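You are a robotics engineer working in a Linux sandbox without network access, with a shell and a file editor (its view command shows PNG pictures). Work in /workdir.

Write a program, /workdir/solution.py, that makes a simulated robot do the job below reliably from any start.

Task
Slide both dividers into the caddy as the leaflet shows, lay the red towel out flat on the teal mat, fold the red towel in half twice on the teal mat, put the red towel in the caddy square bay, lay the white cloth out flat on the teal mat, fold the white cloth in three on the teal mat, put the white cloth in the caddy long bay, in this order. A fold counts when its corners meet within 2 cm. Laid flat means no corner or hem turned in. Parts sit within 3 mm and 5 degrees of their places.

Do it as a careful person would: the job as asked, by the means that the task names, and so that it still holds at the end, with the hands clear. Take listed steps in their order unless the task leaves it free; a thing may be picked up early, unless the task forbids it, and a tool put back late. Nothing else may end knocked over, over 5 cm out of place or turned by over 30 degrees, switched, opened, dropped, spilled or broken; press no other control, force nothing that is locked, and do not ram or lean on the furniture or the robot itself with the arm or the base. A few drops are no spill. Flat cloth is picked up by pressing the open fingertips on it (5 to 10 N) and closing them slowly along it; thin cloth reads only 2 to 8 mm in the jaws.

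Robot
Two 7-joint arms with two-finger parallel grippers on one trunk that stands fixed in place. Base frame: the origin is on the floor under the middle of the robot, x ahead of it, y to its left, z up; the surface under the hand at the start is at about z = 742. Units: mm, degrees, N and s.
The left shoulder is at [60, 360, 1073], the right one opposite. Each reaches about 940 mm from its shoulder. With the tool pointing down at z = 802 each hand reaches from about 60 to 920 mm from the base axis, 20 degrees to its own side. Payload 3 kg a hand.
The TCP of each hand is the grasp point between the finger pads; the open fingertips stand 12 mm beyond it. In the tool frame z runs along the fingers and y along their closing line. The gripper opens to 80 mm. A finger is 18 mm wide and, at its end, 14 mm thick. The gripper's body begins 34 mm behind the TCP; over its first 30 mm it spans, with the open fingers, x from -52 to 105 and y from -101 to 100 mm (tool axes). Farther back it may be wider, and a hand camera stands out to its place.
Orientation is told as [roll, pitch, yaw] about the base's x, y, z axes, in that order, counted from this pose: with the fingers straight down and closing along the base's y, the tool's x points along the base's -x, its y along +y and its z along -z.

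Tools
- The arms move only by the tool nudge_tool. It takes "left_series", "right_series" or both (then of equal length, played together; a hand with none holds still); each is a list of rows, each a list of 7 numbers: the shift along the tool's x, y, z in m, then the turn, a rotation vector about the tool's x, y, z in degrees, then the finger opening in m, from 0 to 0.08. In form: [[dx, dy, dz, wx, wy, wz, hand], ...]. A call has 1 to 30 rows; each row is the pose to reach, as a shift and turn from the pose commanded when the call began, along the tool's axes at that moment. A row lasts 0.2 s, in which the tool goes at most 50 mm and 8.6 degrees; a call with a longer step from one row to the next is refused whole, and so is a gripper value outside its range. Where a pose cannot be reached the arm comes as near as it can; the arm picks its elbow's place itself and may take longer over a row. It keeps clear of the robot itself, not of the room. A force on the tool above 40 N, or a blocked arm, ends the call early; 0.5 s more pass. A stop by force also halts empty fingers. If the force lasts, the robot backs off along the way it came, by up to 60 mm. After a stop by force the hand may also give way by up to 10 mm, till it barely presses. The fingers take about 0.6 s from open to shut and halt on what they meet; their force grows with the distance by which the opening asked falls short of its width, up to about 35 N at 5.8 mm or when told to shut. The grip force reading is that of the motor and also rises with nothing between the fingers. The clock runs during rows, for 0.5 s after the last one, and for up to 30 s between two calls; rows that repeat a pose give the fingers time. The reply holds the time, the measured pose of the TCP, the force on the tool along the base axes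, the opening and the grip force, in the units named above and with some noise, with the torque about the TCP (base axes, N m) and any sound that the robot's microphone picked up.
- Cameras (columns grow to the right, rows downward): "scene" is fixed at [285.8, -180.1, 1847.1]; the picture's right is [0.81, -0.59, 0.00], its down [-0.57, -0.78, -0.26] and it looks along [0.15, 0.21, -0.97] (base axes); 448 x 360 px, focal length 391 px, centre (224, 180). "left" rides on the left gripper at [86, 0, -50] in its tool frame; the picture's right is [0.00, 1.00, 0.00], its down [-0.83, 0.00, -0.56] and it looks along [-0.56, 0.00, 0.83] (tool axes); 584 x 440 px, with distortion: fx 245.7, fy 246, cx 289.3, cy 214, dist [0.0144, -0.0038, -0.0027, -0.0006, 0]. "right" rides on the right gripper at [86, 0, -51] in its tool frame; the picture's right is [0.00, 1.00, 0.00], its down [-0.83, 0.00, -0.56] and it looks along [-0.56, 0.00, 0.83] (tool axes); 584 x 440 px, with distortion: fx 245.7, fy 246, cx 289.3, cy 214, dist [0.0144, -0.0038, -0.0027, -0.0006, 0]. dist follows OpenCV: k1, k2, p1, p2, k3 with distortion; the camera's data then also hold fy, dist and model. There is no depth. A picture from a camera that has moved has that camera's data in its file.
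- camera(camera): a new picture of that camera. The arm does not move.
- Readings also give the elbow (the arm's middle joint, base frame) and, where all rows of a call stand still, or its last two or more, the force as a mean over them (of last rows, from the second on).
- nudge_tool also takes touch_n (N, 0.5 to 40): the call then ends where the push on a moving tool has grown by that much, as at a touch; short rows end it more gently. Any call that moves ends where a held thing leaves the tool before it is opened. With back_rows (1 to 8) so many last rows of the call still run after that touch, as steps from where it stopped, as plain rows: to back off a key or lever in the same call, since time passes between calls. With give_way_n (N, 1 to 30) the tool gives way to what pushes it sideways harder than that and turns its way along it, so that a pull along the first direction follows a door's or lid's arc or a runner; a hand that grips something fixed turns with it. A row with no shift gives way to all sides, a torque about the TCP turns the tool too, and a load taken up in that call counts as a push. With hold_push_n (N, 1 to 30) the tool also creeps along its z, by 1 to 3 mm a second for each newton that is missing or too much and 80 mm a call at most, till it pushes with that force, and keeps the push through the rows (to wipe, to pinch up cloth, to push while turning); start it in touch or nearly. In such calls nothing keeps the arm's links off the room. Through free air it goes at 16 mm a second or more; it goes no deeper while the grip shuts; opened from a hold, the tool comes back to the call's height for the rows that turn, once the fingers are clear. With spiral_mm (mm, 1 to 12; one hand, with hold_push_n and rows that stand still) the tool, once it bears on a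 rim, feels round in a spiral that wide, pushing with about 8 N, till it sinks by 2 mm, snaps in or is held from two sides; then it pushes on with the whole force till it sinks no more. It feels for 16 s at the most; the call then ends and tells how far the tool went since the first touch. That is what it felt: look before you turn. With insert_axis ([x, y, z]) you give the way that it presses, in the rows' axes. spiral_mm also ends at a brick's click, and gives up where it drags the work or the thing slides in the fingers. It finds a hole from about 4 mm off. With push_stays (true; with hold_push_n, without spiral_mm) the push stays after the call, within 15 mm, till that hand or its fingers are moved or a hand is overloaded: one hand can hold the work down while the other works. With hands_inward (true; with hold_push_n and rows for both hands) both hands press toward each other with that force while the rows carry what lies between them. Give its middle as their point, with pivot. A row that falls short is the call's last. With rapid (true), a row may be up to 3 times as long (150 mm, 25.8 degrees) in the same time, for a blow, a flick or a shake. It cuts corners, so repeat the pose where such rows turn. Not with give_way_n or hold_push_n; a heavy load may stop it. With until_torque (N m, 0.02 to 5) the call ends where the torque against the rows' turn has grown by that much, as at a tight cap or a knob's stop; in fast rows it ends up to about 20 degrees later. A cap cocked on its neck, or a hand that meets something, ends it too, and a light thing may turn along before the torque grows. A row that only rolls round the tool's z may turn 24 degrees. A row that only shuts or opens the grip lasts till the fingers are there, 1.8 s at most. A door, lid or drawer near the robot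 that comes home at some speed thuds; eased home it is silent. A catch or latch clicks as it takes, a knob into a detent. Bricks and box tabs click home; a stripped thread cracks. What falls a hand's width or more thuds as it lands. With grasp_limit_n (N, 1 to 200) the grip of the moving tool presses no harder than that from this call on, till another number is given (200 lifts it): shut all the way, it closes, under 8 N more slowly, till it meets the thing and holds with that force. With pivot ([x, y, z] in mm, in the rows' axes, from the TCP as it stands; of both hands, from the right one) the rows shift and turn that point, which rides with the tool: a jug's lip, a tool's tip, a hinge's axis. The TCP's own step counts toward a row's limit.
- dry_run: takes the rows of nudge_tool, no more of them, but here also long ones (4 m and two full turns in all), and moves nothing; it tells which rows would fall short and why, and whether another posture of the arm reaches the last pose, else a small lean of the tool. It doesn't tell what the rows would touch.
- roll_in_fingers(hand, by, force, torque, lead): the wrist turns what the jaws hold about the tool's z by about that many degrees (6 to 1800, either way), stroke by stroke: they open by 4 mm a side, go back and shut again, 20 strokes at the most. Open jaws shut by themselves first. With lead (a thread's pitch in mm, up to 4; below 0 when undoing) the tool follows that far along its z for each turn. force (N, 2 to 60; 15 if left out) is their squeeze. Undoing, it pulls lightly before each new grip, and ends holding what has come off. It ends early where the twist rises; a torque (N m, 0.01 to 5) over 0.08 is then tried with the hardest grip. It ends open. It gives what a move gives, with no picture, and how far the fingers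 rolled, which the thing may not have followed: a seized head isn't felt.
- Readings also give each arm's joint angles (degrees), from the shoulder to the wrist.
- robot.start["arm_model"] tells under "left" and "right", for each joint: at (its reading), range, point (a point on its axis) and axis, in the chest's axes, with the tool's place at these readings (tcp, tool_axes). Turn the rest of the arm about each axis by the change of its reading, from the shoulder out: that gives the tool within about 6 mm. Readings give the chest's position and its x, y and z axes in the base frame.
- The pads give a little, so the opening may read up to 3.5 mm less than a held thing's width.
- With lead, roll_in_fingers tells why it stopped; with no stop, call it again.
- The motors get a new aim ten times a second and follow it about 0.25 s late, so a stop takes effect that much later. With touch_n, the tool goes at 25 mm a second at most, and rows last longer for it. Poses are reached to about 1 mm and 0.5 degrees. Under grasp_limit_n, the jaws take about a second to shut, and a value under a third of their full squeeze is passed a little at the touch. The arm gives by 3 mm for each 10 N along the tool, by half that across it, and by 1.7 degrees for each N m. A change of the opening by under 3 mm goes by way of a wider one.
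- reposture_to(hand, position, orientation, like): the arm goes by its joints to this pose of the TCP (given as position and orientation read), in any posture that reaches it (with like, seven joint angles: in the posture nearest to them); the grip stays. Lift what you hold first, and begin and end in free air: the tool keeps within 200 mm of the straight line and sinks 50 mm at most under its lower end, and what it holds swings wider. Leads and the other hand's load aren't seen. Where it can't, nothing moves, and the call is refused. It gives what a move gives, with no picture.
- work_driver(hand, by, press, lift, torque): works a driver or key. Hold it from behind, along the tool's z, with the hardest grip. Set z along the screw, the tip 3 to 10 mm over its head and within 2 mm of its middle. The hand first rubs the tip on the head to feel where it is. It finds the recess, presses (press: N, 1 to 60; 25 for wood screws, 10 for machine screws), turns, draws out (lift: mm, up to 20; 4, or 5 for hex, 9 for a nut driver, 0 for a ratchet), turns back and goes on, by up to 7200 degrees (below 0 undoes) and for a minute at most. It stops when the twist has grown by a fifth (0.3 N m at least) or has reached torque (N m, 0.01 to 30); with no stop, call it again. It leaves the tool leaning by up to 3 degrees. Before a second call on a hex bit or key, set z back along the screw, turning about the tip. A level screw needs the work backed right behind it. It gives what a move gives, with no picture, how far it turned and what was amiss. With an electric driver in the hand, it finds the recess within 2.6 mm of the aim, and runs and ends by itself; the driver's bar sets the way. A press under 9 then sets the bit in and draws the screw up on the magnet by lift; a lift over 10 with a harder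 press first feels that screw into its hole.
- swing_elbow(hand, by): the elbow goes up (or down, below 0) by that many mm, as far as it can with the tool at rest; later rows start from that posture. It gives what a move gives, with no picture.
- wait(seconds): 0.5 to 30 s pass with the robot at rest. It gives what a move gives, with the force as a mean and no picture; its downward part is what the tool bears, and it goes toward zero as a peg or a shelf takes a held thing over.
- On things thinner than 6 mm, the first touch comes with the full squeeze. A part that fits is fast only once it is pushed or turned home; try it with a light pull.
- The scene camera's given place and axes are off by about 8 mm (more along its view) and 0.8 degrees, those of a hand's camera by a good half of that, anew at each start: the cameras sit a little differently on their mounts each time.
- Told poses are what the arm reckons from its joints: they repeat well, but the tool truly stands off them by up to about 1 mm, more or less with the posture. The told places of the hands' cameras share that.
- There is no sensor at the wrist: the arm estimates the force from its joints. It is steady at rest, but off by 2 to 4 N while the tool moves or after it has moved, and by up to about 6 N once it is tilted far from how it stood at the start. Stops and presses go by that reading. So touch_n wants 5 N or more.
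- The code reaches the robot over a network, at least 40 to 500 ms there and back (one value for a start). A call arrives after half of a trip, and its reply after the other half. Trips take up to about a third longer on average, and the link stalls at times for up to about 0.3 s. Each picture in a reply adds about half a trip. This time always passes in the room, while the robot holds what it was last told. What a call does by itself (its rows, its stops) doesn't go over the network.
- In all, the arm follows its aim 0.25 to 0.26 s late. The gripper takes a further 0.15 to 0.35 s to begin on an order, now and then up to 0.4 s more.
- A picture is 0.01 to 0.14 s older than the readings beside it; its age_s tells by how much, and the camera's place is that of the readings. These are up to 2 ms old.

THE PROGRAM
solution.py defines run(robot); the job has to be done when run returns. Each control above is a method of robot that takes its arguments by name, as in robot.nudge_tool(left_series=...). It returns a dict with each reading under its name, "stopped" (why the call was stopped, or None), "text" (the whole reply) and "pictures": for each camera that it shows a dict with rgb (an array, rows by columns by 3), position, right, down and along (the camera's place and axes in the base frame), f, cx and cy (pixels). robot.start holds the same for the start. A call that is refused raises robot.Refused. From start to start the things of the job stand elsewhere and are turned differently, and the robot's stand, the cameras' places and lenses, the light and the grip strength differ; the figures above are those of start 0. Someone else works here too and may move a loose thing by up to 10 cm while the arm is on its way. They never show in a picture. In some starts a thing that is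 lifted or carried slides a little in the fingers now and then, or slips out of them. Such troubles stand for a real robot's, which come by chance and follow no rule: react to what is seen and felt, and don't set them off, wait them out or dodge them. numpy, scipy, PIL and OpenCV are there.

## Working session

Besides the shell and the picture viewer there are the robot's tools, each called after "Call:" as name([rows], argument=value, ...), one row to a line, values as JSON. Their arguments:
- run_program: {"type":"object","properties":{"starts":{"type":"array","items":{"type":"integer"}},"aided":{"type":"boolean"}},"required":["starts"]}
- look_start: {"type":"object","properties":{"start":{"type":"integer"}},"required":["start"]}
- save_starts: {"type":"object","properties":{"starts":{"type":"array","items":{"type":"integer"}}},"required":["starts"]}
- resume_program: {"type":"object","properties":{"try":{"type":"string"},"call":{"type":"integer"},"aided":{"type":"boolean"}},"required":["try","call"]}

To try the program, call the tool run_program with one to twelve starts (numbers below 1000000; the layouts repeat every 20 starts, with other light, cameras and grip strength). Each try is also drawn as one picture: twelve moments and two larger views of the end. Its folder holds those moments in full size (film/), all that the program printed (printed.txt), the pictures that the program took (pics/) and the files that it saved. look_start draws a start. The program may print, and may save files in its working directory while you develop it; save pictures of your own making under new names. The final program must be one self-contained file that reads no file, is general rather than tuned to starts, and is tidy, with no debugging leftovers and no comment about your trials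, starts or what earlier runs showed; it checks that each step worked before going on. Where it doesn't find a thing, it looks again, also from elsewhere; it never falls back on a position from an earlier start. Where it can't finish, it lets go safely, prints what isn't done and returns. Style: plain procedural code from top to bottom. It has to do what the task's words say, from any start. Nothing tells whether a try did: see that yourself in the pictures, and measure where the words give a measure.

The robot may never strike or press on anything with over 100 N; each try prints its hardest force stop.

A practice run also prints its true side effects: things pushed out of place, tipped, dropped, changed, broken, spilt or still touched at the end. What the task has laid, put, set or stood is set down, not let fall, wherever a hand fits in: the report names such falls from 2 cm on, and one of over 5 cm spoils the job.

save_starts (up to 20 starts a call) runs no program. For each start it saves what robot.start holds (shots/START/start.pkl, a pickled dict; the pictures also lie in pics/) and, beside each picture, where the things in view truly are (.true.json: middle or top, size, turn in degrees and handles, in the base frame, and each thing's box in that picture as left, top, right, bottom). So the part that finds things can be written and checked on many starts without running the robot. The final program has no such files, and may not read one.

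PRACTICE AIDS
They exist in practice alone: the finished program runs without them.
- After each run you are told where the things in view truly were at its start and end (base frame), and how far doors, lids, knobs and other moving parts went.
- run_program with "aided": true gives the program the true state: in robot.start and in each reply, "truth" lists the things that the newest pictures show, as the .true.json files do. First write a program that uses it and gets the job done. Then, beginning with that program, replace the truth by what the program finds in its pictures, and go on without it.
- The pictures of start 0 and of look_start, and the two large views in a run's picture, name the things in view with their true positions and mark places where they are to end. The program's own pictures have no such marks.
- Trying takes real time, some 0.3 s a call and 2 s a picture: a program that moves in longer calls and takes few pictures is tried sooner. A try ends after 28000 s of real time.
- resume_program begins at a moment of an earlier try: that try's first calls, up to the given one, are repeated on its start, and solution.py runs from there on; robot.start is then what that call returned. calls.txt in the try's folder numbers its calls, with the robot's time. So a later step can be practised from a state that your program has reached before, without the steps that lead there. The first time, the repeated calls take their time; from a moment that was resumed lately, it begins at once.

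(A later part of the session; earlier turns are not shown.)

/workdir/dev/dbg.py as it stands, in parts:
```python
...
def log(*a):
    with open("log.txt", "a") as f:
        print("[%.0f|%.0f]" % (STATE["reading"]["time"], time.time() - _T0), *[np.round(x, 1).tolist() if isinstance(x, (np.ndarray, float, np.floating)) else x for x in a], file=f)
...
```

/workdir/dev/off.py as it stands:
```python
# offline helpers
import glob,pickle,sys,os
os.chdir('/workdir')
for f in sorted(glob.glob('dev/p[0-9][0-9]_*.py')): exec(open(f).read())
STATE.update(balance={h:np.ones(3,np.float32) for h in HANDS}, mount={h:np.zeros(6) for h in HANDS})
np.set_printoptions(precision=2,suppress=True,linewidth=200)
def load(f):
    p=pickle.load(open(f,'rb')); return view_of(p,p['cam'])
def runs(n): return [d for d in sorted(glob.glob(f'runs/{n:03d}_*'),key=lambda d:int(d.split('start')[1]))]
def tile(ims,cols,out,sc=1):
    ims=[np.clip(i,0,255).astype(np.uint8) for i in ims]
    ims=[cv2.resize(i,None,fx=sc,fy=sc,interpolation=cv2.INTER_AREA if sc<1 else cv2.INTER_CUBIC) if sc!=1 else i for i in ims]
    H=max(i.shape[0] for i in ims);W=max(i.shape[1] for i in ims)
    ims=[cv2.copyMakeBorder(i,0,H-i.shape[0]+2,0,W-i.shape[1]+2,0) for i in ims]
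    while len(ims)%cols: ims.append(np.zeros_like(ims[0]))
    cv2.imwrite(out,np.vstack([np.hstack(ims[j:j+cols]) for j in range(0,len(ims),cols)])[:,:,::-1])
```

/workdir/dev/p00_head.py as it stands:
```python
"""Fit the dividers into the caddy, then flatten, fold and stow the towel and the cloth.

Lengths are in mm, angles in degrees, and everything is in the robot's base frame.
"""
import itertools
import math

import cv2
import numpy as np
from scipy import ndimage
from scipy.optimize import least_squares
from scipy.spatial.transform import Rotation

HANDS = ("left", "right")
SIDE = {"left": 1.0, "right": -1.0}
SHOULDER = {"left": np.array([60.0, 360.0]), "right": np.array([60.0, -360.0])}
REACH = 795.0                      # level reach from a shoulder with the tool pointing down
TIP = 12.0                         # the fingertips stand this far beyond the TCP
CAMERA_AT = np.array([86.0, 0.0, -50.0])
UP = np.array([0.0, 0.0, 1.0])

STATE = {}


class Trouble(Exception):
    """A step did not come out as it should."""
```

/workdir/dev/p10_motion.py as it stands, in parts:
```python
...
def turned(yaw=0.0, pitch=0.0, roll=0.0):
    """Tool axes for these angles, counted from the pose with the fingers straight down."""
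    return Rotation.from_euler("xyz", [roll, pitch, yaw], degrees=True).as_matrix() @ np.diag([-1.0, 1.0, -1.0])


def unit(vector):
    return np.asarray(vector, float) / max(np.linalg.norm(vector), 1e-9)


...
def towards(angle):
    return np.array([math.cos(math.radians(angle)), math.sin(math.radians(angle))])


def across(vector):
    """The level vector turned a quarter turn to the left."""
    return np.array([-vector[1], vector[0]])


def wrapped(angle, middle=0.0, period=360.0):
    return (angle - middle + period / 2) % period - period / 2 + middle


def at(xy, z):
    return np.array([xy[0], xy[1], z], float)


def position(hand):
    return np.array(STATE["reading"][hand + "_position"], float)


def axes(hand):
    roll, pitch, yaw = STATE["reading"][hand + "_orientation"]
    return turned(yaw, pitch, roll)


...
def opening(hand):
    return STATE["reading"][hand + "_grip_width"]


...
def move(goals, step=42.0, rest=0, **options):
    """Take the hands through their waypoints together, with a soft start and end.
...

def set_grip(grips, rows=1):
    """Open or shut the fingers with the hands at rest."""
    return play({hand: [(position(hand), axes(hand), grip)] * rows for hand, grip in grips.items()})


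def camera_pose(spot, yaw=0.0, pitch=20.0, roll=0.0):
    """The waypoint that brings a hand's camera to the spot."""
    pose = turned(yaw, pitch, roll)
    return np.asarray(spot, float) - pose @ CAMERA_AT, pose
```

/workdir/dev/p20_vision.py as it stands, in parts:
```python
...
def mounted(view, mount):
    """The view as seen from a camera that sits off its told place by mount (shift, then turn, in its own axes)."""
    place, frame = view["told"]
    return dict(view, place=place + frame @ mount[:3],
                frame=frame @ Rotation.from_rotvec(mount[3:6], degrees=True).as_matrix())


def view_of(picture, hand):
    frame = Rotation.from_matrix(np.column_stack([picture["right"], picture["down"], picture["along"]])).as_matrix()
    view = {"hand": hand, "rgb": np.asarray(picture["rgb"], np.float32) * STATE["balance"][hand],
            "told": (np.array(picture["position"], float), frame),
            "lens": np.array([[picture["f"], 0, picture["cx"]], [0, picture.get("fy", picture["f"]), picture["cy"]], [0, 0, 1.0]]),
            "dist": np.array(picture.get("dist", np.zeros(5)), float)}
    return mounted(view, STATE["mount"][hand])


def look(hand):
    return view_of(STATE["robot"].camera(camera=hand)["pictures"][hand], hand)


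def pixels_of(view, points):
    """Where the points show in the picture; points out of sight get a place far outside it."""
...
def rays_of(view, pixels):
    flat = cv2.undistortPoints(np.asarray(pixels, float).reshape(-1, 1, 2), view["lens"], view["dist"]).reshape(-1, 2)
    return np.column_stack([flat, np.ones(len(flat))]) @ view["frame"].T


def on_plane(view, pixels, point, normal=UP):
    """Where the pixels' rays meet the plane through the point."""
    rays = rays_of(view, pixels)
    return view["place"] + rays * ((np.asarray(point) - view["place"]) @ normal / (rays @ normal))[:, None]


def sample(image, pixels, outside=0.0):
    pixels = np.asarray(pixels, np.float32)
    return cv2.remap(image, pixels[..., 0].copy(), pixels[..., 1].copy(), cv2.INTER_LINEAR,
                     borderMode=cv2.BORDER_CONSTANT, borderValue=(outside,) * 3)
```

```bash
cd /workdir/dev && cat >> p20_vision.py <<'EOF'


def tints(rgb):
    """Redness and blueness against green, each between -1 and 1 and free of brightness."""
    red, green, blue = np.moveaxis(cv2.GaussianBlur(rgb, (0, 0), 0.8), -1, 0)
    return (red - green) / (red + green + 6), (blue - green) / (blue + green + 6)


def colour_mask(rgb, colour):
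    redness, blueness = tints(rgb)
    if colour == "teal":
        return (redness < -0.17) & (blueness > -0.2)
    if colour == "yellow":
        return (blueness < -0.6) & (redness < 0.4)
    if colour == "red":
        return (redness + 0.6 * blueness > 0.13) & (redness > 0.12) & (blueness > -0.45)
    neutral = (redness > -0.12) & (redness < 0.16) & (blueness > -0.15 + 0.2 * np.maximum(redness, 0))
    return neutral & (rgb.sum(axis=-1) > 12)


def blobs(mask, least):
    """The connected parts of a mask that have at least so many pixels, largest first."""
    count, labels, stats, _ = cv2.connectedComponentsWithStats(mask.astype(np.uint8), connectivity=4)
    order = 1 + np.argsort(-stats[1:, cv2.CC_STAT_AREA])
    return [labels == k for k in order if stats[k, cv2.CC_STAT_AREA] >= least]


def clear_of_hand(view):
    """The part of a hand's picture that its own fingers and body leave free."""
    free = np.ones(view["rgb"].shape[:2], np.uint8)
    half = view["opening"] / 2
    for side in (-1, 1):
        for box in ([(x, y, z) for x in (-14, 14) for y in (half - 4, half + 19) for z in (-14, 16)],
                    [(x, y, z) for x in (-16, 17) for y in (half + 2, half + 33) for z in (-6, -36)]):
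            corners = view["tcp"] + np.array(box) * [1, side, 1] @ view["tool"].T
            cv2.fillConvexPoly(free, cv2.convexHull(pixels_of(view, corners).astype(np.int32)), 0)
    body = view["tcp"] + np.array([[24, 0, -29]]) @ view["tool"].T
    free[max(int(pixels_of(view, body)[0, 1]), 0):] = 0
    return free


def plan(view, z, middle, half, grain=1.0):
    """A picture of the plane at height z from straight above: rows run along x, columns along y."""
    ticks = np.arange(-half, half + grain / 2, grain)
    xs, ys = np.meshgrid(middle[0] + ticks, middle[1] + ticks, indexing="ij")
    pixels = pixels_of(view, np.stack([xs, ys, np.full_like(xs, z)], axis=-1))
    return {"rgb": sample(view["rgb"], pixels), "seen": sample(view["free"].astype(np.float32), pixels) > 0.99,
            "origin": np.asarray(middle[:2], float) - half, "grain": grain}


def outline(chart, mask):
    """The outer border of a mask in a plan, as points in the base frame, counter-clockwise."""
    borders, _ = cv2.findContours(mask.astype(np.uint8), cv2.RETR_EXTERNAL, cv2.CHAIN_APPROX_NONE)
    points = chart["origin"] + max(borders, key=len)[:, 0, ::-1] * chart["grain"]
    return points if cv2.contourArea(points.astype(np.float32), True) > 0 else points[::-1]


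def box_round(points):
    """Middle, heading of the longer side, length and width of the least rectangle round the points."""
    middle, (length, width), angle = cv2.minAreaRect(np.asarray(points, np.float32))
    if length < width:
        length, width, angle = width, length, angle + 90
    return np.array(middle, float), wrapped(angle, 0, 180), length, width


def box_corners(middle, angle, length, width, z):
    along = towards(angle)
    return np.array([at(middle + a * along * length / 2 + b * across(along) * width / 2, z)
                     for a, b in ((-1, -1), (1, -1), (1, 1), (-1, 1))])


def edge_pixels(view, signal, start, end, inward, search, least):
    """Where the signal rises most steeply towards the inside, near the picture of the line from start to end."""
    shares = np.linspace(0.06, 0.94, 40)[:, None]
    points = start + (end - start) * shares
    base = pixels_of(view, points)
    run = pixels_of(view, points + unit(end - start)) - base
    normal = np.column_stack([-run[:, 1], run[:, 0]]) / np.maximum(np.linalg.norm(run, axis=1), 1e-9)[:, None]
    normal *= np.sign(np.sum(normal * (pixels_of(view, points + inward) - base), axis=1))[:, None]
    offsets = np.arange(-search - 2, search + 2.01, 0.25)
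    grid = base[:, None] + normal[:, None] * offsets[:, None]
    sideways = normal[:, None, ::-1] * [1, -1]
    profiles = np.mean([sample(signal, grid + k * sideways) for k in (-2, -1, 0, 1, 2)], axis=0)
    slopes = 4 * ndimage.gaussian_filter1d(profiles, 3.0, axis=1, order=1)
    peaks = np.argmax(slopes, axis=1)
    rows = np.arange(len(base))
    free = sample(view["free"].astype(np.float32), grid).min(axis=1) > 0.99
    good = free & (np.abs(offsets[peaks]) < search) & (slopes[rows, peaks] > least)
    return (base + normal * offsets[peaks][:, None])[good]


def misses(view, pixels, start, end):
    """How many pixels each of these lies off the picture of the line from start to end."""
    if not len(pixels):
        return np.zeros(0)
    return rays_of(view, pixels) @ unit(np.cross(start - view["place"], end - view["place"])) * view["lens"][0, 0]
EOF
python3 - <<'EOF'
s=open('p20_vision.py').read()
s=s.replace('''def view_of(picture, hand):
    frame = Rotation.from_matrix(np.column_stack([picture["right"], picture["down"], picture["along"]])).as_matrix()
    view = {"hand": hand, "rgb": np.asarray(picture["rgb"], np.float32) * STATE["balance"][hand],
            "told": (np.array(picture["position"], float), frame),
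            "lens": np.array([[picture["f"], 0, picture["cx"]], [0, picture.get("fy", picture["f"]), picture["cy"]], [0, 0, 1.0]]),
            "dist": np.array(picture.get("dist", np.zeros(5)), float)}
    return mounted(view, STATE["mount"][hand])
''','''def view_of(picture, hand):
    frame = Rotation.from_matrix(np.column_stack([picture["right"], picture["down"], picture["along"]])).as_matrix()
    lens = np.array([[picture["f"], 0, picture["cx"]], [0, picture.get("fy", picture["f"]), picture["cy"]], [0, 0, 1.0]])
    view = mounted({"rgb": np.asarray(picture["rgb"], np.float32) * STATE["balance"][hand],
                    "told": (np.array(picture["position"], float), frame),
                    "lens": lens, "dist": np.array(picture.get("dist", np.zeros(5)), float),
                    "tcp": position(hand), "tool": axes(hand), "opening": opening(hand)}, STATE["mount"][hand])
    view["free"] = clear_of_hand(view)
    return view
''')
open('p20_vision.py','w').write(s)
s=open('off.py').read()
s=s.replace("return view_of(p,p['cam'])","STATE['reading']=p['read']; return view_of(p,p['cam'])")
open('off.py','w').write(s)
EOF
cd /workdir; cat > /tmp/t.py <<'EOF'
exec(open('/workdir/dev/off.py').read())
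def calib(views, mat, fz=False):
    x=np.array([0,0,0,0,0,0,*mat,0.0])
    def mod(v,x):
        w=mounted(v,x[:6]); L=v['lens'].copy(); L[0,0]*=1+x[12]/100; L[1,1]*=1+x[12]/100; w['lens']=L; return w
    for search in (14,4,2.5):
        C=box_corners(x[6:8],*x[8:12]); obs=[]
        for v in views:
            w=mod(v,x); sig=w['rgb'][...,1]-w['rgb'][...,0]
            for k in range(4):
                obs.append((v,k,edge_pixels(w,sig,C[k],C[(k+1)%4],unit(C.mean(0)-(C[k]+C[(k+1)%4])/2),search,8)))
        def res(x):
            C=box_corners(x[6:8],*x[8:12])
            return np.concatenate([misses(mod(v,x),px,C[k],C[(k+1)%4]) for v,k,px in obs]+[x[:3]/20,x[3:6]/2,[x[12]*(0.01 if fz else 100)]])
        r=least_squares(res,x,loss='soft_l1',f_scale=0.3); x=r.x
    return x,np.median(abs(r.fun)),len(r.fun)
ims=[]
for d in runs(5):
    if not os.path.exists(d+'/s_left.pkl'): continue
    for h in HANDS:
        V=[load(f'{d}/k_{h}{i}.pkl') for i in range(5)]
        for fz in (False,True):
            x,e,n=calib(V,[525,40,0,340,320,742],fz); print(d[-2:],h[0],x,'%.2f'%e,n)
        ims.append(V[4]['rgb']*(0.5+0.5*V[4]['free'][...,None]))
tile(ims,5,'v/m.png',0.5)
EOF
time python3 /tmp/t.py
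```

```text
t0 l [  2.3   -0.98   8.56  -0.51   0.2    0.1  524.34  39.62  -0.09 337.38 317.55 739.81  -0.  ] 0.01 645
t0 l [  2.31  -0.74   8.99  -0.48   0.2    0.1  524.34  39.62  -0.09 337.82 317.94 739.73  -0.24] 0.01 645
t0 r [ -2.85   4.13  -7.92   0.2   -0.16  -0.04 526.6   38.33   0.   338.57 318.78 743.03   0.  ] 0.01 697
t0 r [ -2.86   4.1   -8.     0.2   -0.16  -0.04 526.6   38.33  -0.   338.55 318.74 743.09   0.01] 0.01 697
t4 l [  1.89  -1.3    3.25  -0.09   0.48   0.08 525.99  40.06   0.17 336.56 316.74 740.67   0.  ] 0.01 651
t4 l [  1.88  -1.54   2.72  -0.12   0.48   0.07 525.99  40.05   0.18 336.07 316.31 740.75   0.29] 0.01 650
t4 r [  2.29   0.45   6.5   -0.06   0.5    0.56 525.12  41.12   0.23 337.43 317.61 742.37   0.  ] 0.02 646
t4 r [  2.24   0.49   6.56  -0.05   0.5    0.57 525.12  41.12   0.22 337.4  317.59 742.39  -0.01] 0.02 646
t5 l [  0.52   1.07  -1.95   0.19   0.43  -0.57 524.16  39.88   0.26 338.76 318.8  740.86  -0.  ] 0.02 684
t5 l [  0.65   1.7   -0.88   0.26   0.41  -0.56 524.18  39.88   0.24 339.79 319.7  740.8   -0.6 ] 0.01 686
t5 r [ -3.    -1.91   8.04  -0.07   0.39  -0.21 525.21  39.9    0.21 337.66 317.68 741.32  -0.  ] 0.01 637
t5 r [ -3.06  -1.51   8.55  -0.02   0.4   -0.22 525.24  39.9    0.22 338.35 318.27 741.34  -0.37] 0.01 637
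t7 l [  2.34  -3.65   2.71   0.14  -0.33  -0.11 525.65  40.62  -0.27 337.11 317.33 741.49  -0.  ] 0.01 692
t7 l [  2.26  -3.03   3.58   0.22  -0.32  -0.1  525.66  40.62  -0.28 338.2  318.3  741.41  -0.56] 0.01 692
t7 r [  3.58   2.68   1.54  -0.21   0.06  -0.25 524.17  40.25  -0.3  336.97 317.03 741.51  -0.  ] 0.01 652
t7 r [  3.53   2.84   1.82  -0.2    0.07  -0.25 524.16  40.24  -0.3  337.28 317.31 741.52  -0.19] 0.01 652
t8 l [ -0.1    1.97   0.35   0.08  -0.12   0.26 524.13  40.02  -0.04 337.41 317.53 739.75  -0.  ] 0.02 694
t8 l [ -0.14   2.5    1.1    0.15  -0.11   0.24 524.14  40.02  -0.02 338.06 318.11 739.66  -0.39] 0.02 694
t8 r [  1.18   0.33  14.39  -0.16  -0.5    0.5  525.16  41.73  -0.17 336.93 317.03 741.98  -0.  ] 0.01 629
t8 r [  1.22   0.59  14.83  -0.14  -0.5    0.51 525.16  41.75  -0.17 337.57 317.61 741.94  -0.33] 0.01 629
t9 l [  1.75  -2.15   1.34  -0.21  -0.16   0.06 525.23  39.46  -0.14 338.03 318.09 740.52   0.  ] 0.01 647
t9 l [  1.74  -2.36   1.04  -0.24  -0.16   0.07 525.21  39.45  -0.15 337.7  317.75 740.5    0.21] 0.01 647
t9 r [  3.6    1.5   -7.55  -0.08   0.34  -0.07 524.88  40.67  -0.32 337.84 317.99 741.74  -0.  ] 0.00 704
t9 r [  3.58   1.51  -7.49  -0.08   0.35  -0.07 524.88  40.66  -0.31 337.9  318.03 741.73  -0.03] 0.01 704
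10 l [ -2.63   2.78   1.66  -0.14  -0.14   0.02 525.48  39.62  -0.12 337.2  317.33 740.8   -0.  ] 0.01 649
10 l [ -2.63   2.81   1.79  -0.14  -0.14   0.02 525.49  39.62  -0.12 337.27 317.41 740.83  -0.08] 0.01 649
10 r [  3.61   2.41  -3.28  -0.08   0.12   0.3  525.36  40.9   -0.13 337.05 317.25 742.7    0.  ] 0.01 696
10 r [  3.6    2.19  -3.66  -0.1    0.13   0.29 525.35  40.9   -0.12 336.57 316.85 742.66   0.27] 0.00 696
13 l [ -5.56  -1.31   5.31  -0.08   0.22  -0.23 524.27  39.49  -0.07 337.18 317.21 740.67  -0.  ] 0.01 648
13 l [ -5.52  -1.08   5.64  -0.04   0.21  -0.22 524.28  39.48  -0.08 337.47 317.46 740.64  -0.17] 0.01 648
13 r [  1.54   3.14   0.04   0.55  -0.02   0.01 524.87  40.7   -0.21 337.62 317.71 740.86  -0.  ] 0.01 696
13 r [  1.51   3.24   0.32   0.56  -0.02   0.01 524.87  40.7   -0.21 338.   318.04 740.85  -0.2 ] 0.01 696
15 l [  2.26   0.49   2.19   0.31  -0.53   0.29 524.67  39.12  -0.37 338.23 318.32 740.68  -0.  ] 0.01 654
15 l [  2.28   0.51   2.21   0.31  -0.53   0.29 524.67  39.12  -0.37 338.3  318.38 740.69  -0.03] 0.01 654
15 r [  1.55  -3.56   9.73   0.01  -0.27   0.27 525.96  39.2   -0.06 337.35 317.49 741.91   0.  ] 0.01 642
15 r [  1.55  -3.86   9.39  -0.03  -0.27   0.28 525.94  39.19  -0.06 336.81 316.99 741.89   0.28] 0.01 640
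18 l [  0.96   2.57   1.03   0.17   0.03  -0.48 523.85  40.94  -0.01 337.15 317.27 740.11  -0.  ] 0.01 654
18 l [  1.03   3.18   2.06   0.24   0.01  -0.46 523.87  40.93  -0.02 338.17 318.18 740.04  -0.6 ] 0.01 653
18 r [  1.1    1.08   3.38  -0.34   0.13  -0.1  525.23  40.46   0.02 337.38 317.45 740.66  -0.  ] 0.01 645
18 r [  1.06   1.17   3.58  -0.33   0.13  -0.08 525.22  40.45   0.   337.53 317.56 740.67  -0.11] 0.01 645
real	0m13.488s
user	0m15.479s
sys	0m0.113s
```

View /workdir/v/m.png

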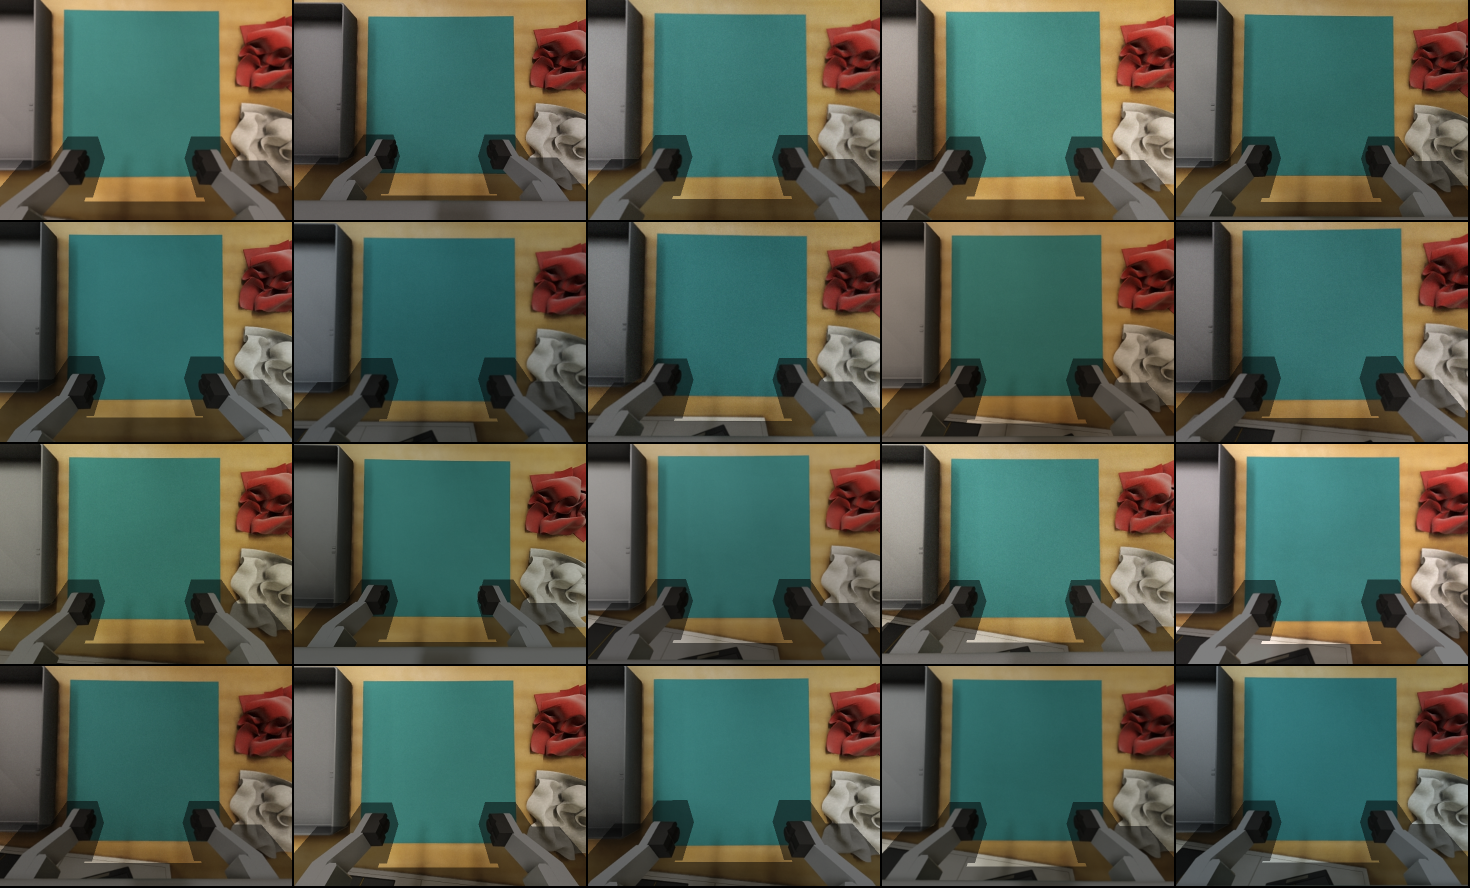

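```bash
cd /workdir; cat > /tmp/t.py <<'EOF'
exec(open('/workdir/dev/off.py').read())
def calib(views, mat, gam, fz=False):
    x=np.array([0,0,0,0,0,0,*mat,0.0])
    def mod(v,x):
        w=mounted(v,x[:6]); L=v['lens'].copy(); L[0,0]*=1+x[12]/100; L[1,1]*=1+x[12]/100; w['lens']=L; return w
    for search in (14,4,2.5):
        C=box_corners(x[6:8],*x[8:12]); obs=[]
        for v in views:
            w=mod(v,x); lin=128*(w['rgb']/128)**gam; sig=lin[...,1]-lin[...,0]
            for k in range(4):
                obs.append((v,k,edge_pixels(w,sig,C[k],C[(k+1)%4],unit(C.mean(0)-(C[k]+C[(k+1)%4])/2),search,5)))
        def res(x):
            C=box_corners(x[6:8],*x[8:12])
            return np.concatenate([misses(mod(v,x),px,C[k],C[(k+1)%4]) for v,k,px in obs]+[x[:3]/20,x[3:6]/2,[x[12]*(0.01 if fz else 100)]])
        r=least_squares(res,x,loss='soft_l1',f_scale=0.3); x=r.x
    C=box_corners(x[6:8],*x[8:12])
    return x,np.median(abs(res(x))),np.array([misses(mod(v,x),px,C[k],C[(k+1)%4]).mean() if len(px) else 0 for v,k,px in obs])
for gam in (1,2.2,3):
  X=[]
  for d in runs(5):
    if not os.path.exists(d+'/s_left.pkl'): continue
    for h in HANDS:
        V=[load(f'{d}/k_{h}{i}.pkl') for i in range(5)]
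        x,e,n=calib(V,[525,40,0,340,320,742],gam); X.append([*x[6:12],e])
        if gam==2.2: print(d[-2:],h[0],x[:12],'%.2f'%e)
  print(gam,np.mean(X,0),np.std(X,0))
EOF
time python3 /tmp/t.py
```

```text
1 [525.02  40.1   -0.07 337.49 317.61 741.17   0.01] [0.71 0.79 0.18 0.54 0.53 0.89 0.01]
t0 l [  2.32  -0.3    7.    -0.43   0.2    0.08 524.32  39.64  -0.08 340.49 320.37 740.43] 0.01
t0 r [ -2.92   4.7   -9.47   0.26  -0.15  -0.05 526.56  38.34   0.01 341.32 321.25 743.63] 0.01
t4 l [  1.77  -0.43   1.3    0.01   0.5    0.05 525.96  40.05   0.22 340.12 320.04 741.45] 0.01
t4 r [  2.18   1.07   4.96   0.01   0.52   0.56 525.07  41.13   0.24 340.36 320.27 743.02] 0.01
t5 l [  0.62   1.67  -3.23   0.25   0.42  -0.58 524.11  39.88   0.26 341.58 321.33 741.28] 0.01
t5 r [ -3.14  -1.29   6.32  -0.     0.41  -0.19 525.17  39.92   0.2  340.79 320.46 742.  ] 0.01
t7 l [  2.2   -2.71   0.91   0.26  -0.3   -0.13 525.59  40.64  -0.24 340.88 320.78 742.12] 0.01
t7 r [  3.44   3.47  -0.63  -0.13   0.08  -0.23 524.12  40.24  -0.31 340.79 320.56 742.35] 0.01
t8 l [ -0.21   2.86  -1.27   0.18  -0.09   0.24 524.15  40.03  -0.01 340.49 320.42 740.31] 0.01
t8 r [  1.06   0.92  12.47  -0.11  -0.48   0.51 525.12  41.72  -0.16 340.25 320.13 742.73] 0.00
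t9 l [  1.71  -1.45  -0.2   -0.14  -0.16   0.06 525.19  39.44  -0.13 340.96 320.77 741.13] 0.01
t9 r [  3.49   2.09  -9.14  -0.02   0.36  -0.09 524.82  40.67  -0.29 340.96 320.75 742.22] 0.01
10 l [ -2.59   3.61  -0.05  -0.05  -0.14   0.01 525.48  39.63  -0.12 340.17 320.13 741.54] 0.01
10 r [  3.62   3.15  -4.95   0.     0.12   0.29 525.34  40.89  -0.11 340.14 320.12 743.27] 0.02
13 l [ -5.54  -0.47   3.86   0.03   0.21  -0.23 524.26  39.5   -0.08 340.17 319.97 741.27] 0.01
13 r [  1.42   3.76  -1.64   0.61  -0.    -0.01 524.85  40.72  -0.19 340.88 320.68 741.46] 0.01
15 l [  2.24   1.01   0.73   0.37  -0.52   0.28 524.64  39.13  -0.36 340.93 320.79 741.25] 0.01
15 r [  1.64  -2.97   8.19   0.07  -0.28   0.27 525.91  39.22  -0.07 340.45 320.29 742.42] 0.02
18 l [  0.98   3.41  -0.71   0.27   0.02  -0.48 523.82  40.93  -0.02 340.69 320.51 740.76] 0.01
18 r [  1.07   1.78   1.61  -0.26   0.13  -0.1  525.13  40.45   0.02 340.83 320.55 741.35] 0.01
2.2 [524.98  40.11  -0.06 340.66 320.51 741.8    0.01] [0.7  0.78 0.18 0.39 0.36 0.89 0.  ]
3 [524.97  40.12  -0.07 341.64 321.4  741.95   0.02] [0.7  0.79 0.18 0.35 0.32 0.89 0.02]
real	0m24.626s
user	0m26.886s
sys	0m0.100s
```

```bash
cd /workdir/dev && python3 - <<'EOF'
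s=open('p20_vision.py').read()
s=s.replace('''    peaks = np.argmax(slopes, axis=1)
    rows = np.arange(len(base))
''','''    peaks = 1 + np.argmax(slopes[:, 1:-1], axis=1)
    before, top, after = (slopes[np.arange(len(base)), peaks + k] for k in (-1, 0, 1))
    found = offsets[peaks] + 0.125 * (after - before) / np.maximum(2 * top - before - after, 1e-6)
''').replace('''    good = free & (np.abs(offsets[peaks]) < search) & (slopes[rows, peaks] > least)
    return (base + normal * offsets[peaks][:, None])[good]''','''    return (base + normal * found[:, None])[free & (np.abs(found) < search) & (top > least)]''')
s=s.replace('''def colour_mask(''','''def light(view, weights):
    """A mix of the colour channels in linear light, in which blurred edges keep their place."""
    return (128 * (view["rgb"] / 128) ** 2.1) @ np.float32(weights)


def colour_mask(''')
open('p20_vision.py','w').write(s)
EOF
cd /workdir; cat > /tmp/t.py <<'EOF'
exec(open('/workdir/dev/off.py').read())
def calib(views, mat):
    x=np.array([0,0,0,0,0,0,*mat])
    for search in (14,3):
        C=box_corners(x[6:8],*x[8:12]); obs=[]
        for v in views:
            w=mounted(v,x); sig=light(v,(-1,1,0))
            for k in range(4):
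                obs.append((v,k,edge_pixels(w,sig,C[k],C[(k+1)%4],unit(C.mean(0)-(C[k]+C[(k+1)%4])/2),search,3)))
        def res(x):
            C=box_corners(x[6:8],*x[8:12])
            return np.concatenate([misses(mounted(v,x),px,C[k],C[(k+1)%4]) for v,k,px in obs]+[x[:3]/20,x[3:6]/2])
        r=least_squares(res,x,loss='soft_l1',f_scale=0.3); x=r.x
    return x,np.median(abs(res(x)))
def caddy(v,x,z):
    x=np.array([*x,2.0]); sig=light(v,(-1,0,1))
    for search in (8,3):
        C=box_corners(x[:2],x[2],303,303,z+1.5)
        obs=[edge_pixels(v,sig,C[k],C[(k+1)%4],unit(C.mean(0)-(C[k]+C[(k+1)%4])/2),search,2) for k in range(4)]
        def res(x):
            C=box_corners(x[:2],x[2],300,300,z); o=[]
            for k,px in enumerate(obs):
                if not len(px): continue
                depth=(on_plane(v,px,C[0])-v['place'])@v['frame'][:,2]
                o.append(misses(v,px,C[k],C[(k+1)%4])-x[3]/depth*v['lens'][0,0])
            return np.concatenate(o)
        x=least_squares(res,x,loss='soft_l1',f_scale=0.3).x
    return x,np.median(abs(res(x))),[len(o) for o in obs]
CAL={}
for d in runs(5):
    if not os.path.exists(d+'/s_left.pkl'): continue
    for h in HANDS:
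        STATE['mount'][h]=np.zeros(6)
        V=[load(f'{d}/k_{h}{i}.pkl') for i in range(5)]
        x3,e3=calib([V[i] for i in (1,2,3,4)],[525,40,0,340,320,742])
        x,e=calib(V,[525,40,0,340,320,742]); STATE['mount'][h]=x[:6]; CAL[d,h]=x
        c,ce,n=caddy(load(f'{d}/caddy_{h[0]}.pkl'),(510,-295,0),x[11]+36)
        rel=Rotation.from_euler('z',-x[8],degrees=True).apply([*(c[:2]-x[6:8]),0])[:2]-[-15,-335]
        print(d[-2:],h[0],x[6:],'%.2f'%e,(x3-x)[:3],c,'%.2f'%ce,n,rel,'%.2f'%(c[2]-x[8]))
pickle.dump(CAL,open('/tmp/cal5.pkl','wb'))
EOF
time python3 /tmp/t.py
```

```text
t0 l [524.33  39.63  -0.07 340.39 320.28 740.44] 0.07 [ 0.15  0.03 -0.19] [ 508.95 -296.72    0.01    1.19] 0.15 [16, 13, 6, 31] [ 0.01 -1.37] 0.08
t0 r [526.57  38.33   0.01 341.16 321.07 743.65] 0.07 [ 0.16 -0.02 -0.27] [ 520.14 -296.87   -0.08    2.35] 0.09 [38, 31, 38, 0] [ 8.52 -0.2 ] -0.09
t4 l [525.96  40.05   0.23 339.87 319.81 741.41] 0.10 [ 0.2  -0.09 -0.08] [ 511.08 -294.52    0.28    2.22] 0.05 [26, 31, 0, 40] [-1.23  0.49] 0.05
t4 r [525.07  41.12   0.23 340.14 320.05 742.99] 0.10 [ 0.25 -0.04  0.14] [ 511.15 -294.04    0.13    1.8 ] 0.09 [40, 29, 40, 0] [-0.29 -0.1 ] -0.11
t5 l [524.11  39.87   0.25 341.49 321.28 741.25] 0.08 [-0.17  0.02  0.38] [ 509.49 -295.31    0.32    2.38] 0.04 [25, 30, 0, 40] [-1.06 -0.12] 0.07
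t5 r [525.16  39.92   0.2  340.49 320.21 742.  ] 0.08 [-0.14  0.05  0.02] [ 511.66 -295.62    0.01    1.39] 0.05 [9, 5, 29, 0] [ 0.34 -0.49] -0.19
t7 l [525.6   40.64  -0.26 340.7  320.59 742.05] 0.07 [-0.09 -0.07 -0.01] [ 510.52 -295.05   -0.24    2.15] 0.07 [27, 30, 0, 40] [ 1.44 -0.75] 0.02
t7 r [524.12  40.24  -0.3  340.57 320.37 742.27] 0.09 [-0.14 -0.05  0.29] [ 508.64 -294.76   -0.28    2.08] 0.11 [40, 34, 40, 0] [ 1.27 -0.07] 0.02
t8 l [524.13  40.04  -0.03 340.4  320.3  740.24] 0.07 [ 0.13  0.08 -0.13] [ 508.95 -296.07    0.03    1.36] 0.24 [25, 31, 19, 40] [-0.03 -1.11] 0.06
t8 r [525.12  41.73  -0.16 340.05 319.96 742.67] 0.07 [-0.06 -0.04  0.1 ] [ 512.02 -293.63   -0.31    1.35] 0.06 [7, 5, 27, 0] [ 2.81 -0.39] -0.15
t9 l [525.19  39.44  -0.15 340.8  320.63 741.1 ] 0.09 [-0.27  0.02 -0.1 ] [ 509.99 -297.05   -0.07    1.57] 0.23 [25, 30, 14, 40] [ 0.66 -1.53] 0.07
t9 r [524.8   40.66  -0.29 340.77 320.6  742.18] 0.06 [-0.02 -0.02  0.13] [ 520.46 -294.37   -0.33    2.25] 0.10 [39, 29, 39, 0] [12.38 -0.05] -0.03
10 l [525.46  39.63  -0.11 339.89 319.89 741.52] 0.08 [-0.08 -0.13  0.49] [ 510.43 -295.02   -0.08    2.2 ] 0.04 [24, 26, 0, 39] [0.63 0.33] 0.03
10 r [525.34  40.9   -0.12 340.02 320.   743.24] 0.09 [-0.14  0.03 -0.16] [ 518.29 -294.26   -0.18    1.85] 0.07 [40, 21, 39, 0] [ 8.66 -0.17] -0.06
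13 l [524.24  39.49  -0.08 340.01 319.82 741.23] 0.08 [0.1  0.03 0.15] [ 509.48 -295.71   -0.02    1.83] 0.04 [19, 15, 0, 29] [ 0.7  -0.22] 0.06
13 r [524.83  40.71  -0.2  340.61 320.44 741.38] 0.06 [-0.13 -0.04  0.23] [ 518.34 -294.68   -0.2     2.05] 0.15 [39, 25, 39, 1] [ 9.67 -0.42] 0.00
15 l [524.64  39.13  -0.37 340.73 320.57 741.21] 0.08 [-0.13 -0.09  0.32] [ 509.6  -296.31   -0.29    2.54] 0.05 [26, 30, 2, 40] [ 2.1  -0.53] 0.07
15 r [525.89  39.21  -0.06 340.28 320.14 742.42] 0.10 [-0.11 -0.13  0.31] [ 511.11 -295.73   -0.14    1.95] 0.05 [5, 3, 30, 0] [0.56 0.04] -0.08
18 l [523.82  40.93  -0.02 340.51 320.34 740.76] 0.08 [-0.06  0.08 -0.18] [ 509.28 -294.69   -0.08    2.03] 0.04 [24, 30, 0, 40] [ 0.59 -0.63] -0.06
18 r [525.14  40.46   0.   340.64 320.38 741.28] 0.07 [ 0.04  0.1  -0.15] [ 509.82 -295.05    0.02    2.01] 0.10 [40, 35, 40, 0] [-0.32 -0.51] 0.02
real	0m9.175s
user	0m9.266s
sys	0m0.061s
```

```bash
cd /workdir/dev && cat > p30_survey.py <<'EOF'


# ---------------------------------------------------------------- the bench, the mat and the caddy

def park(*hands):
    """Raise the hands and draw them back to their own sides."""
    goals = {}
    for hand in hands:
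        raised = at(position(hand), max(position(hand)[2], STATE["mat"]["z"] + 150))
        goals[hand] = [(raised,), (np.array([380.0, 500.0 * SIDE[hand], STATE["mat"]["z"] + 290]), turned(), 80.0)]
    move(goals)


def look_down(hand, xy, height, yaw=0.0):
    """A picture from that high over a point of the bench."""
    go({hand: (*camera_pose(at(xy, STATE["mat"]["z"] + height), yaw, 24.0), 80.0)}, rest=1)
    return look(hand)


def search(finder, what, hands=HANDS):
    """Look over the bench, from one place after another, until the finder gives something."""
    for x, y, height in ((520, 290, 450), (500, 130, 480), (650, 400, 480), (400, 480, 420)):
        for hand in hands:
            if abs(position(other(hand))[1]) < 380 and y < 250:
                park(other(hand))
            found = finder(look_down(hand, (x, y * SIDE[hand]), height))
            if found is not None:
                return found
    raise Trouble(f"the {what} was not found")


def spot_mat(view):
    chart = plan(view, STATE["mat"]["z"], view["place"], 600, 2.0)
    for part in blobs(colour_mask(chart["rgb"], "teal"), 10000)[:1]:
        middle, angle, length, width = box_round(outline(chart, part))
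        if width > 0.75 * MAT_SIZE[1]:
            return {"middle": middle, "angle": angle, "length": length, "width": width, "z": STATE["mat"]["z"]}
    return None


def calibrate(hand):
    """Find how the hand's camera truly sits, and the mat's place and height, from views of the mat's edges."""
    mat = STATE["mat"]
    views = []
    for ahead, height, yaw, pitch in ((0, 350, -75 * SIDE[hand], 24), (0, 350, 75 * SIDE[hand], 24),
                                      (-140, 220, 0, -3), (35, 260, 0, 36)):
        go({hand: camera_pose(at(mat["middle"] + [ahead, 0], mat["z"] + height), yaw, pitch)}, rest=1)
        views.append(look(hand))
    guess = np.array([0, 0, 0, 0, 0, 0, *mat["middle"], mat["angle"], mat["length"], mat["width"], mat["z"]], float)
    for reach in (22, 6, 2.5):
        corners = box_corners(guess[6:8], *guess[8:])
        edges = [(view, k, edge_pixels(mounted(view, guess), light(view, (-1, 1, 0)), corners[k - 1], corners[k],
                                       unit(2 * corners.mean(axis=0) - corners[k - 1] - corners[k]), reach, 3))
                 for view in views for k in range(4)]

        def errors(values):
            box = box_corners(values[6:8], *values[8:])
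            return np.concatenate([misses(mounted(view, values), pixels, box[k - 1], box[k]) for view, k, pixels in edges]
                                  + [values[:3] / 20, values[3:6] / 2])

        guess = least_squares(errors, guess, loss="soft_l1", f_scale=0.3).x
    if np.sum(np.abs(errors(guess)) < 0.5) < 250:
        raise Trouble(f"the {hand} camera could not be set by the mat's edges")
    STATE["mount"][hand] = guess[:6]
    STATE["mat"] = {"middle": guess[6:8], "angle": guess[8], "length": guess[9], "width": guess[10], "z": guess[11]}
    tint = np.median(views[0]["rgb"][colour_mask(views[0]["rgb"], "teal")], axis=0)
    STATE["balance"][hand] = np.float32(MAT_TINT * tint[1] / tint)


def rim_level():
    return STATE["mat"]["z"] - MAT_THICKNESS + CADDY_HEIGHT


def spot_caddy(view):
    """The caddy's rough place: a grey square with coloured bench all round it."""
    grain = 4.0
    chart = plan(view, rim_level(), view["place"], 560, grain)
    grey = np.where(chart["seen"], 2.0 * colour_mask(chart["rgb"], "grey") - 1, 0).astype(np.float32)
    ticks = np.arange(-60, 61) * grain
    xs, ys = np.meshgrid(ticks, ticks, indexing="ij")
    best = (0.0, None)
    for angle in range(-45, 45, 3):
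        c, s = towards(angle)
        inside = CADDY_SIZE / 2 - np.maximum(np.abs(c * xs + s * ys), np.abs(c * ys - s * xs))
        band, ring = (inside > 0) & (inside < 40), (inside < 0) & (inside > -14)
        score = cv2.filter2D(grey, -1, np.float32(band / band.sum() - ring / ring.sum()), borderType=cv2.BORDER_CONSTANT)
        if score.max() > best[0]:
            cell = np.array(np.unravel_index(np.argmax(score), score.shape))
            best = (score.max(), {"middle": chart["origin"] + cell * grain, "angle": float(angle)})
    return best[1] if best[0] > 1.1 else None


def fit_caddy(view, caddy):
    """The caddy's exact place, from the outline of its rounded rim; None if the picture does not bear it out."""
    signal = -np.abs(light(view, (1, -1, 0))) - np.abs(light(view, (0, 1, -1)))
    yellow = ndimage.binary_dilation(colour_mask(view["rgb"], "yellow"), iterations=2)
    view = dict(view, free=view["free"] & ~yellow)
    guess = np.array([*caddy["middle"], caddy["angle"], 0.0])

    def sides(values):
        for k in range(4):
            outward = towards(values[2] + 90 * k)
            from_outside = (view["place"][:2] - values[:2]) @ outward > CADDY_SIZE / 2
            z = rim_level() + values[3] - (CADDY_HEIGHT - 2 if from_outside else 2)
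            middle = values[:2] + outward * (CADDY_SIZE / 2 - 2)
            yield at(middle - 150 * across(outward), z), at(middle + 150 * across(outward), z), at(outward, 0)

    for reach in (12, 4, 2):
        edges = [edge_pixels(view, signal, start + 2 * outward, end + 2 * outward, -outward, reach, 2.5)
                 for start, end, outward in sides(guess)]

        def errors(values):
            parts = [[values[3] / 2], (values[:3] - guess[:3]) / 100]
            for pixels, (start, end, outward) in zip(edges, sides(values)):
                clear = unit(np.cross(end - start, start - view["place"]))
                clear *= 2 * np.sign(clear @ outward)
                parts.append(misses(view, pixels, start + clear, end + clear))
            return parts

        guess = least_squares(lambda values: np.concatenate(errors(values)), guess, loss="cauchy", f_scale=0.5).x
    agreeing = [np.sum(np.abs(part) < 0.8) for part in errors(guess)[2:]]
    if sorted(agreeing)[1] < 6 or sum(agreeing) < 40:
        return None
    return {"middle": guess[:2], "angle": guess[2]}


def in_caddy(caddy, along, left):
    """A point given in the caddy's own axes: along the long divider, and towards the short one's side."""
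    return caddy["middle"] + along * towards(caddy["angle"]) + left * across(towards(caddy["angle"]))


def ribs_show(view, caddy):
    """How plainly ribs show where the leaflet has the three slots, on walls that are otherwise smooth."""
    wall = CADDY_SIZE / 2 - 8
    shade = np.log(cv2.GaussianBlur(view["rgb"].mean(axis=2), (0, 0), 0.6) + 8)
    total = 0.0
    for slot, run in (((-wall, LONG_SLOT), (0, 1)), ((wall, LONG_SLOT), (0, 1)), ((SHORT_SLOT, wall), (1, 0))):
        grid = [[at(in_caddy(caddy, *(np.array(slot) + k * np.array(run))), rim_level() - depth) for k in range(-14, 15)]
                for depth in range(4, 28, 4)]
        total += np.abs(np.diff(sample(shade, pixels_of(view, grid)), axis=1)).mean()
    return total


def find_caddy():
    """Find the caddy and which way round it stands."""
    for height in (360, 420):
        caddy = search(spot_caddy, "caddy", ("right", "left"))
        hand = nearer_hand(caddy["middle"])
        park(other(hand))
        view = look_down(hand, caddy["middle"], height)
        caddy = fit_caddy(view, spot_caddy(view) or caddy)
        if caddy is not None:
            ways = [dict(caddy, angle=wrapped(caddy["angle"] + turn)) for turn in (0, 90, 180, 270)]
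            STATE["caddy"] = max(ways, key=lambda way: ribs_show(view, way))
            return
    raise Trouble("the caddy's rim was not made out")


def survey():
    """Find the mat, set both cameras by it, and find the caddy."""
    STATE["mat"] = search(spot_mat, "teal mat")
    for hand in ("right", "left"):
        park(other(hand))
        calibrate(hand)
    park("left")
    find_caddy()
EOF
python3 - <<'EOF'
s=open('p00_head.py').read()
s=s.replace('''
STATE = {}
''','''
SURFACE = 742.0                    # about the height of the work surface, until it is measured
MAT_SIZE = (340.0, 320.0)
MAT_THICKNESS = 2.0
MAT_TINT = np.array([0.477, 1.0, 0.951])
CADDY_SIZE, CADDY_HEIGHT, CADDY_WALL = 304.0, 40.0, 4.0
LONG_SLOT, SHORT_SLOT = -24.0, 45.0        # how far the slots lie from the caddy's middle, in its own axes
DIVIDER_LENGTH = {"long": 294.0, "short": 168.0}
DIVIDER_HEIGHT, DIVIDER_THICKNESS = 50.0, 4.0

STATE = {}
''')
open('p00_head.py','w').write(s)
s=open('p10_motion.py').read()
s=s.replace('''def set_grip(''','''def go(goals, **options):
    """Move through free air, and make sure that the hands got there."""
    for _ in range(2):
        why = move(goals, **options)
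        if why:
            raise Trouble(why)
        goals = {hand: points[-1] if isinstance(points, list) else points for hand, points in goals.items()}
        if all(np.linalg.norm(position(hand) - point[0]) < 8 for hand, point in goals.items()):
            return
    raise Trouble("a hand did not get to its place")


def set_grip(''')
s=s.replace('''def position(hand):''','''def other(hand):
    return "right" if hand == "left" else "left"


def stretch_to(hand, point):
    return np.linalg.norm(np.asarray(point)[:2] - SHOULDER[hand])


def nearer_hand(point):
    return min(HANDS, key=lambda hand: stretch_to(hand, point))


def position(hand):''')
open('p10_motion.py','w').write(s)
EOF
cd /workdir; cat > /tmp/t.py <<'EOF'
exec(open('/workdir/dev/off.py').read())
CAL=pickle.load(open('/tmp/cal5.pkl','rb'))
import time
for d in runs(5):
    if not os.path.exists(d+'/s_left.pkl'): continue
    for h in HANDS:
        x=CAL[d,h]; STATE['mat']={'z':742.}; STATE['mount'][h]=np.zeros(6);STATE['balance'][h]=np.ones(3,np.float32)
        v=load(f'{d}/s_{h}.pkl'); m=spot_mat(v)
        tint = np.median(v["rgb"][colour_mask(v["rgb"], "teal")], axis=0)
        STATE["balance"][h] = np.float32(MAT_TINT * tint[1] / tint)
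        STATE['mount'][h]=x[:6]; STATE['mat']={'z':x[11]}
        t=time.time(); c0=spot_caddy(load(f'{d}/s_{h}.pkl')); t=time.time()-t
        v=load(f'{d}/caddy_{h[0]}.pkl') if h=='left' else load(f'{d}/s_right.pkl')
        c=fit_caddy(v,c0 or {'middle':np.array([512,-293.]),'angle':1})
        rel=Rotation.from_euler('z',-x[8],degrees=True).apply([*(c['middle']-x[6:8]),0])[:2]-[-15,-335]
        print(d[-2:],h[0],m and np.array([*m['middle'],m['angle'],m['length'],m['width']]),c0 and c0['middle'],'%.2f'%t,rel,'%.2f'%(c['angle']-x[8]),np.array([ribs_show(v,dict(c,angle=c['angle']+k))*10 for k in (0,90,180,270)]))
EOF
time python3 /tmp/t.py
```

```text
t0 l [518.7  28.1   0.  338.  324. ] None 0.11 [ 0.79 -0.13] 0.02 [4.39 0.49 0.36 0.34]
t0 r [525.2  38.6   0.  330.  314. ] [ 510.36 -295.29] 0.11 [-1.08 -0.23] -0.02 [3.44 0.49 0.4  0.37]
t4 l [527.09  31.11   0.43 336.3  320.47] None 0.11 [-1.44  0.39] 0.04 [4.36 0.84 0.74 0.53]
t4 r [518.63  36.59   0.66 337.1  317.59] [ 509.13 -293.59] 0.11 [-1.32 -0.02] 0.01 [2.76 0.47 0.42 0.41]
t5 l [522.69  37.42  -0.45 333.24 318.02] None 0.11 [-1.42  0.17] 0.06 [4.64 0.69 0.6  0.44]Traceback (most recent call last):
  File "/tmp/t.py", line 15, in <module>
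    rel=Rotation.from_euler('z',-x[8],degrees=True).apply([*(c['middle']-x[6:8]),0])[:2]-[-15,-335]
                                                             ~^^^^^^^^^^
TypeError: 'NoneType' object is not subscriptable

real	0m1.742s
user	0m1.831s
sys	0m0.128s
```

```bash
cd /workdir; ls dev; cat > /tmp/t.py <<'EOF'
exec(open('/workdir/dev/off.py').read())
CAL=pickle.load(open('/tmp/cal5.pkl','rb'))
import time
ims=[]
_ep=edge_pixels
def edge_pixels(*a):
    r=_ep(*a); REC.append(r); return r
for d in runs(5):
    if not os.path.exists(d+'/s_left.pkl'): continue
    for h in HANDS:
        x=CAL[d,h]; STATE['mat']={'z':742.}; STATE['mount'][h]=np.zeros(6);STATE['balance'][h]=np.ones(3,np.float32)
        v=load(f'{d}/s_{h}.pkl'); m=spot_mat(v)
        tint = np.median(v["rgb"][colour_mask(v["rgb"], "teal")], axis=0)
        STATE["balance"][h] = np.float32(MAT_TINT * tint[1] / tint)
        STATE['mount'][h]=x[:6]; STATE['mat']={'z':x[11]}
        t=time.time(); c0=spot_caddy(load(f'{d}/s_{h}.pkl')); t=time.time()-t
        v=load(f'{d}/caddy_{h[0]}.pkl') if h=='left' else load(f'{d}/s_right.pkl')
        REC=[]
        c=fit_caddy(v,c0 or {'middle':np.array([512,-293.]),'angle':1})
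        if c is None:
            print(d,h,'fail',c0,[len(r) for r in REC]); im=v['rgb'].copy()
            for r in REC[:4]:
                for p in r: cv2.circle(im,tuple(int(round(q)) for q in p),1,(255,0,0),-1)
            ims+= [im, np.repeat((255+3*(-np.abs(light(v, (1, -1, 0))) - np.abs(light(v, (0, 1, -1)))))[...,None],3,2)]; continue
        rel=Rotation.from_euler('z',-x[8],degrees=True).apply([*(c['middle']-x[6:8]),0])[:2]-[-15,-335]
        print(d[-2:],h[0],rel,'%.2f'%(c['angle']-x[8]),[len(r) for r in REC[-4:]],np.array([ribs_show(v,dict(c,angle=c['angle']+k))*10 for k in (0,90,180,270)]))
if ims: tile(ims,2,'v/m.png')
EOF
time python3 /tmp/t.py
```

```text
dbg.py
e1.py
e2.py
e3.py
e4.py
lib0.py
mont.py
off.py
p00_head.py
p10_motion.py
p20_vision.py
p30_survey.py
t0 l [ 0.79 -0.13] 0.02 [13, 23, 31, 16] [4.39 0.49 0.36 0.34]
t0 r [-1.08 -0.23] -0.02 [30, 40, 40, 40] [3.44 0.49 0.4  0.37]
t4 l [-1.44  0.39] 0.04 [31, 30, 40, 27] [4.36 0.84 0.74 0.53]
t4 r [-1.32 -0.02] 0.01 [23, 40, 40, 40] [2.76 0.47 0.42 0.41]
t5 l [-1.42  0.17] 0.06 [30, 31, 40, 25] [4.64 0.69 0.6  0.44]
runs/005_start5 right fail None [0, 25, 31, 0, 0, 26, 33, 0, 0, 26, 34, 0]
t7 l [ 1.26 -0.35] -0.01 [28, 29, 40, 27] [4.41 0.5  0.39 0.34]
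t7 r [1.14 0.19] 0.00 [13, 40, 40, 40] [2.62 0.52 0.49 0.39]
t8 l [0.6  0.19] 0.03 [31, 29, 40, 25] [4.44 0.44 0.32 0.25]
runs/005_start8 right fail None [0, 23, 29, 0, 0, 24, 32, 0, 0, 25, 32, 0]
t9 l [ 1.07 -0.38] 0.04 [30, 30, 40, 25] [4.33 0.5  0.52 0.39]
t9 r [1.56 0.08] 0.03 [24, 40, 40, 40] [3.17 0.25 0.21 0.23]
10 l [0.42 0.22] 0.03 [26, 26, 40, 24] [4.73 0.39 0.28 0.22]
10 r [0.65 0.02] -0.01 [23, 40, 40, 40] [2.94 0.38 0.39 0.42]
13 l [0.84 0.07] 0.02 [16, 19, 29, 19] [4.34 0.53 0.39 0.3 ]
13 r [ 1.07 -0.28] 0.01 [6, 40, 40, 40] [2.6  0.45 0.33 0.35]
15 l [ 1.61 -0.48] 0.06 [30, 29, 40, 26] [4.38 0.57 0.47 0.34]
runs/005_start15 right fail None [0, 26, 32, 0, 0, 27, 34, 0, 0, 27, 35, 0]
18 l [ 0.55 -0.43] -0.07 [30, 29, 40, 24] [4.31 0.46 0.26 0.25]
18 r [-0.19 -0.15] -0.02 [22, 40, 40, 40] [2.99 0.34 0.25 0.27]
real	0m4.412s
user	0m4.341s
sys	0m0.228s
```

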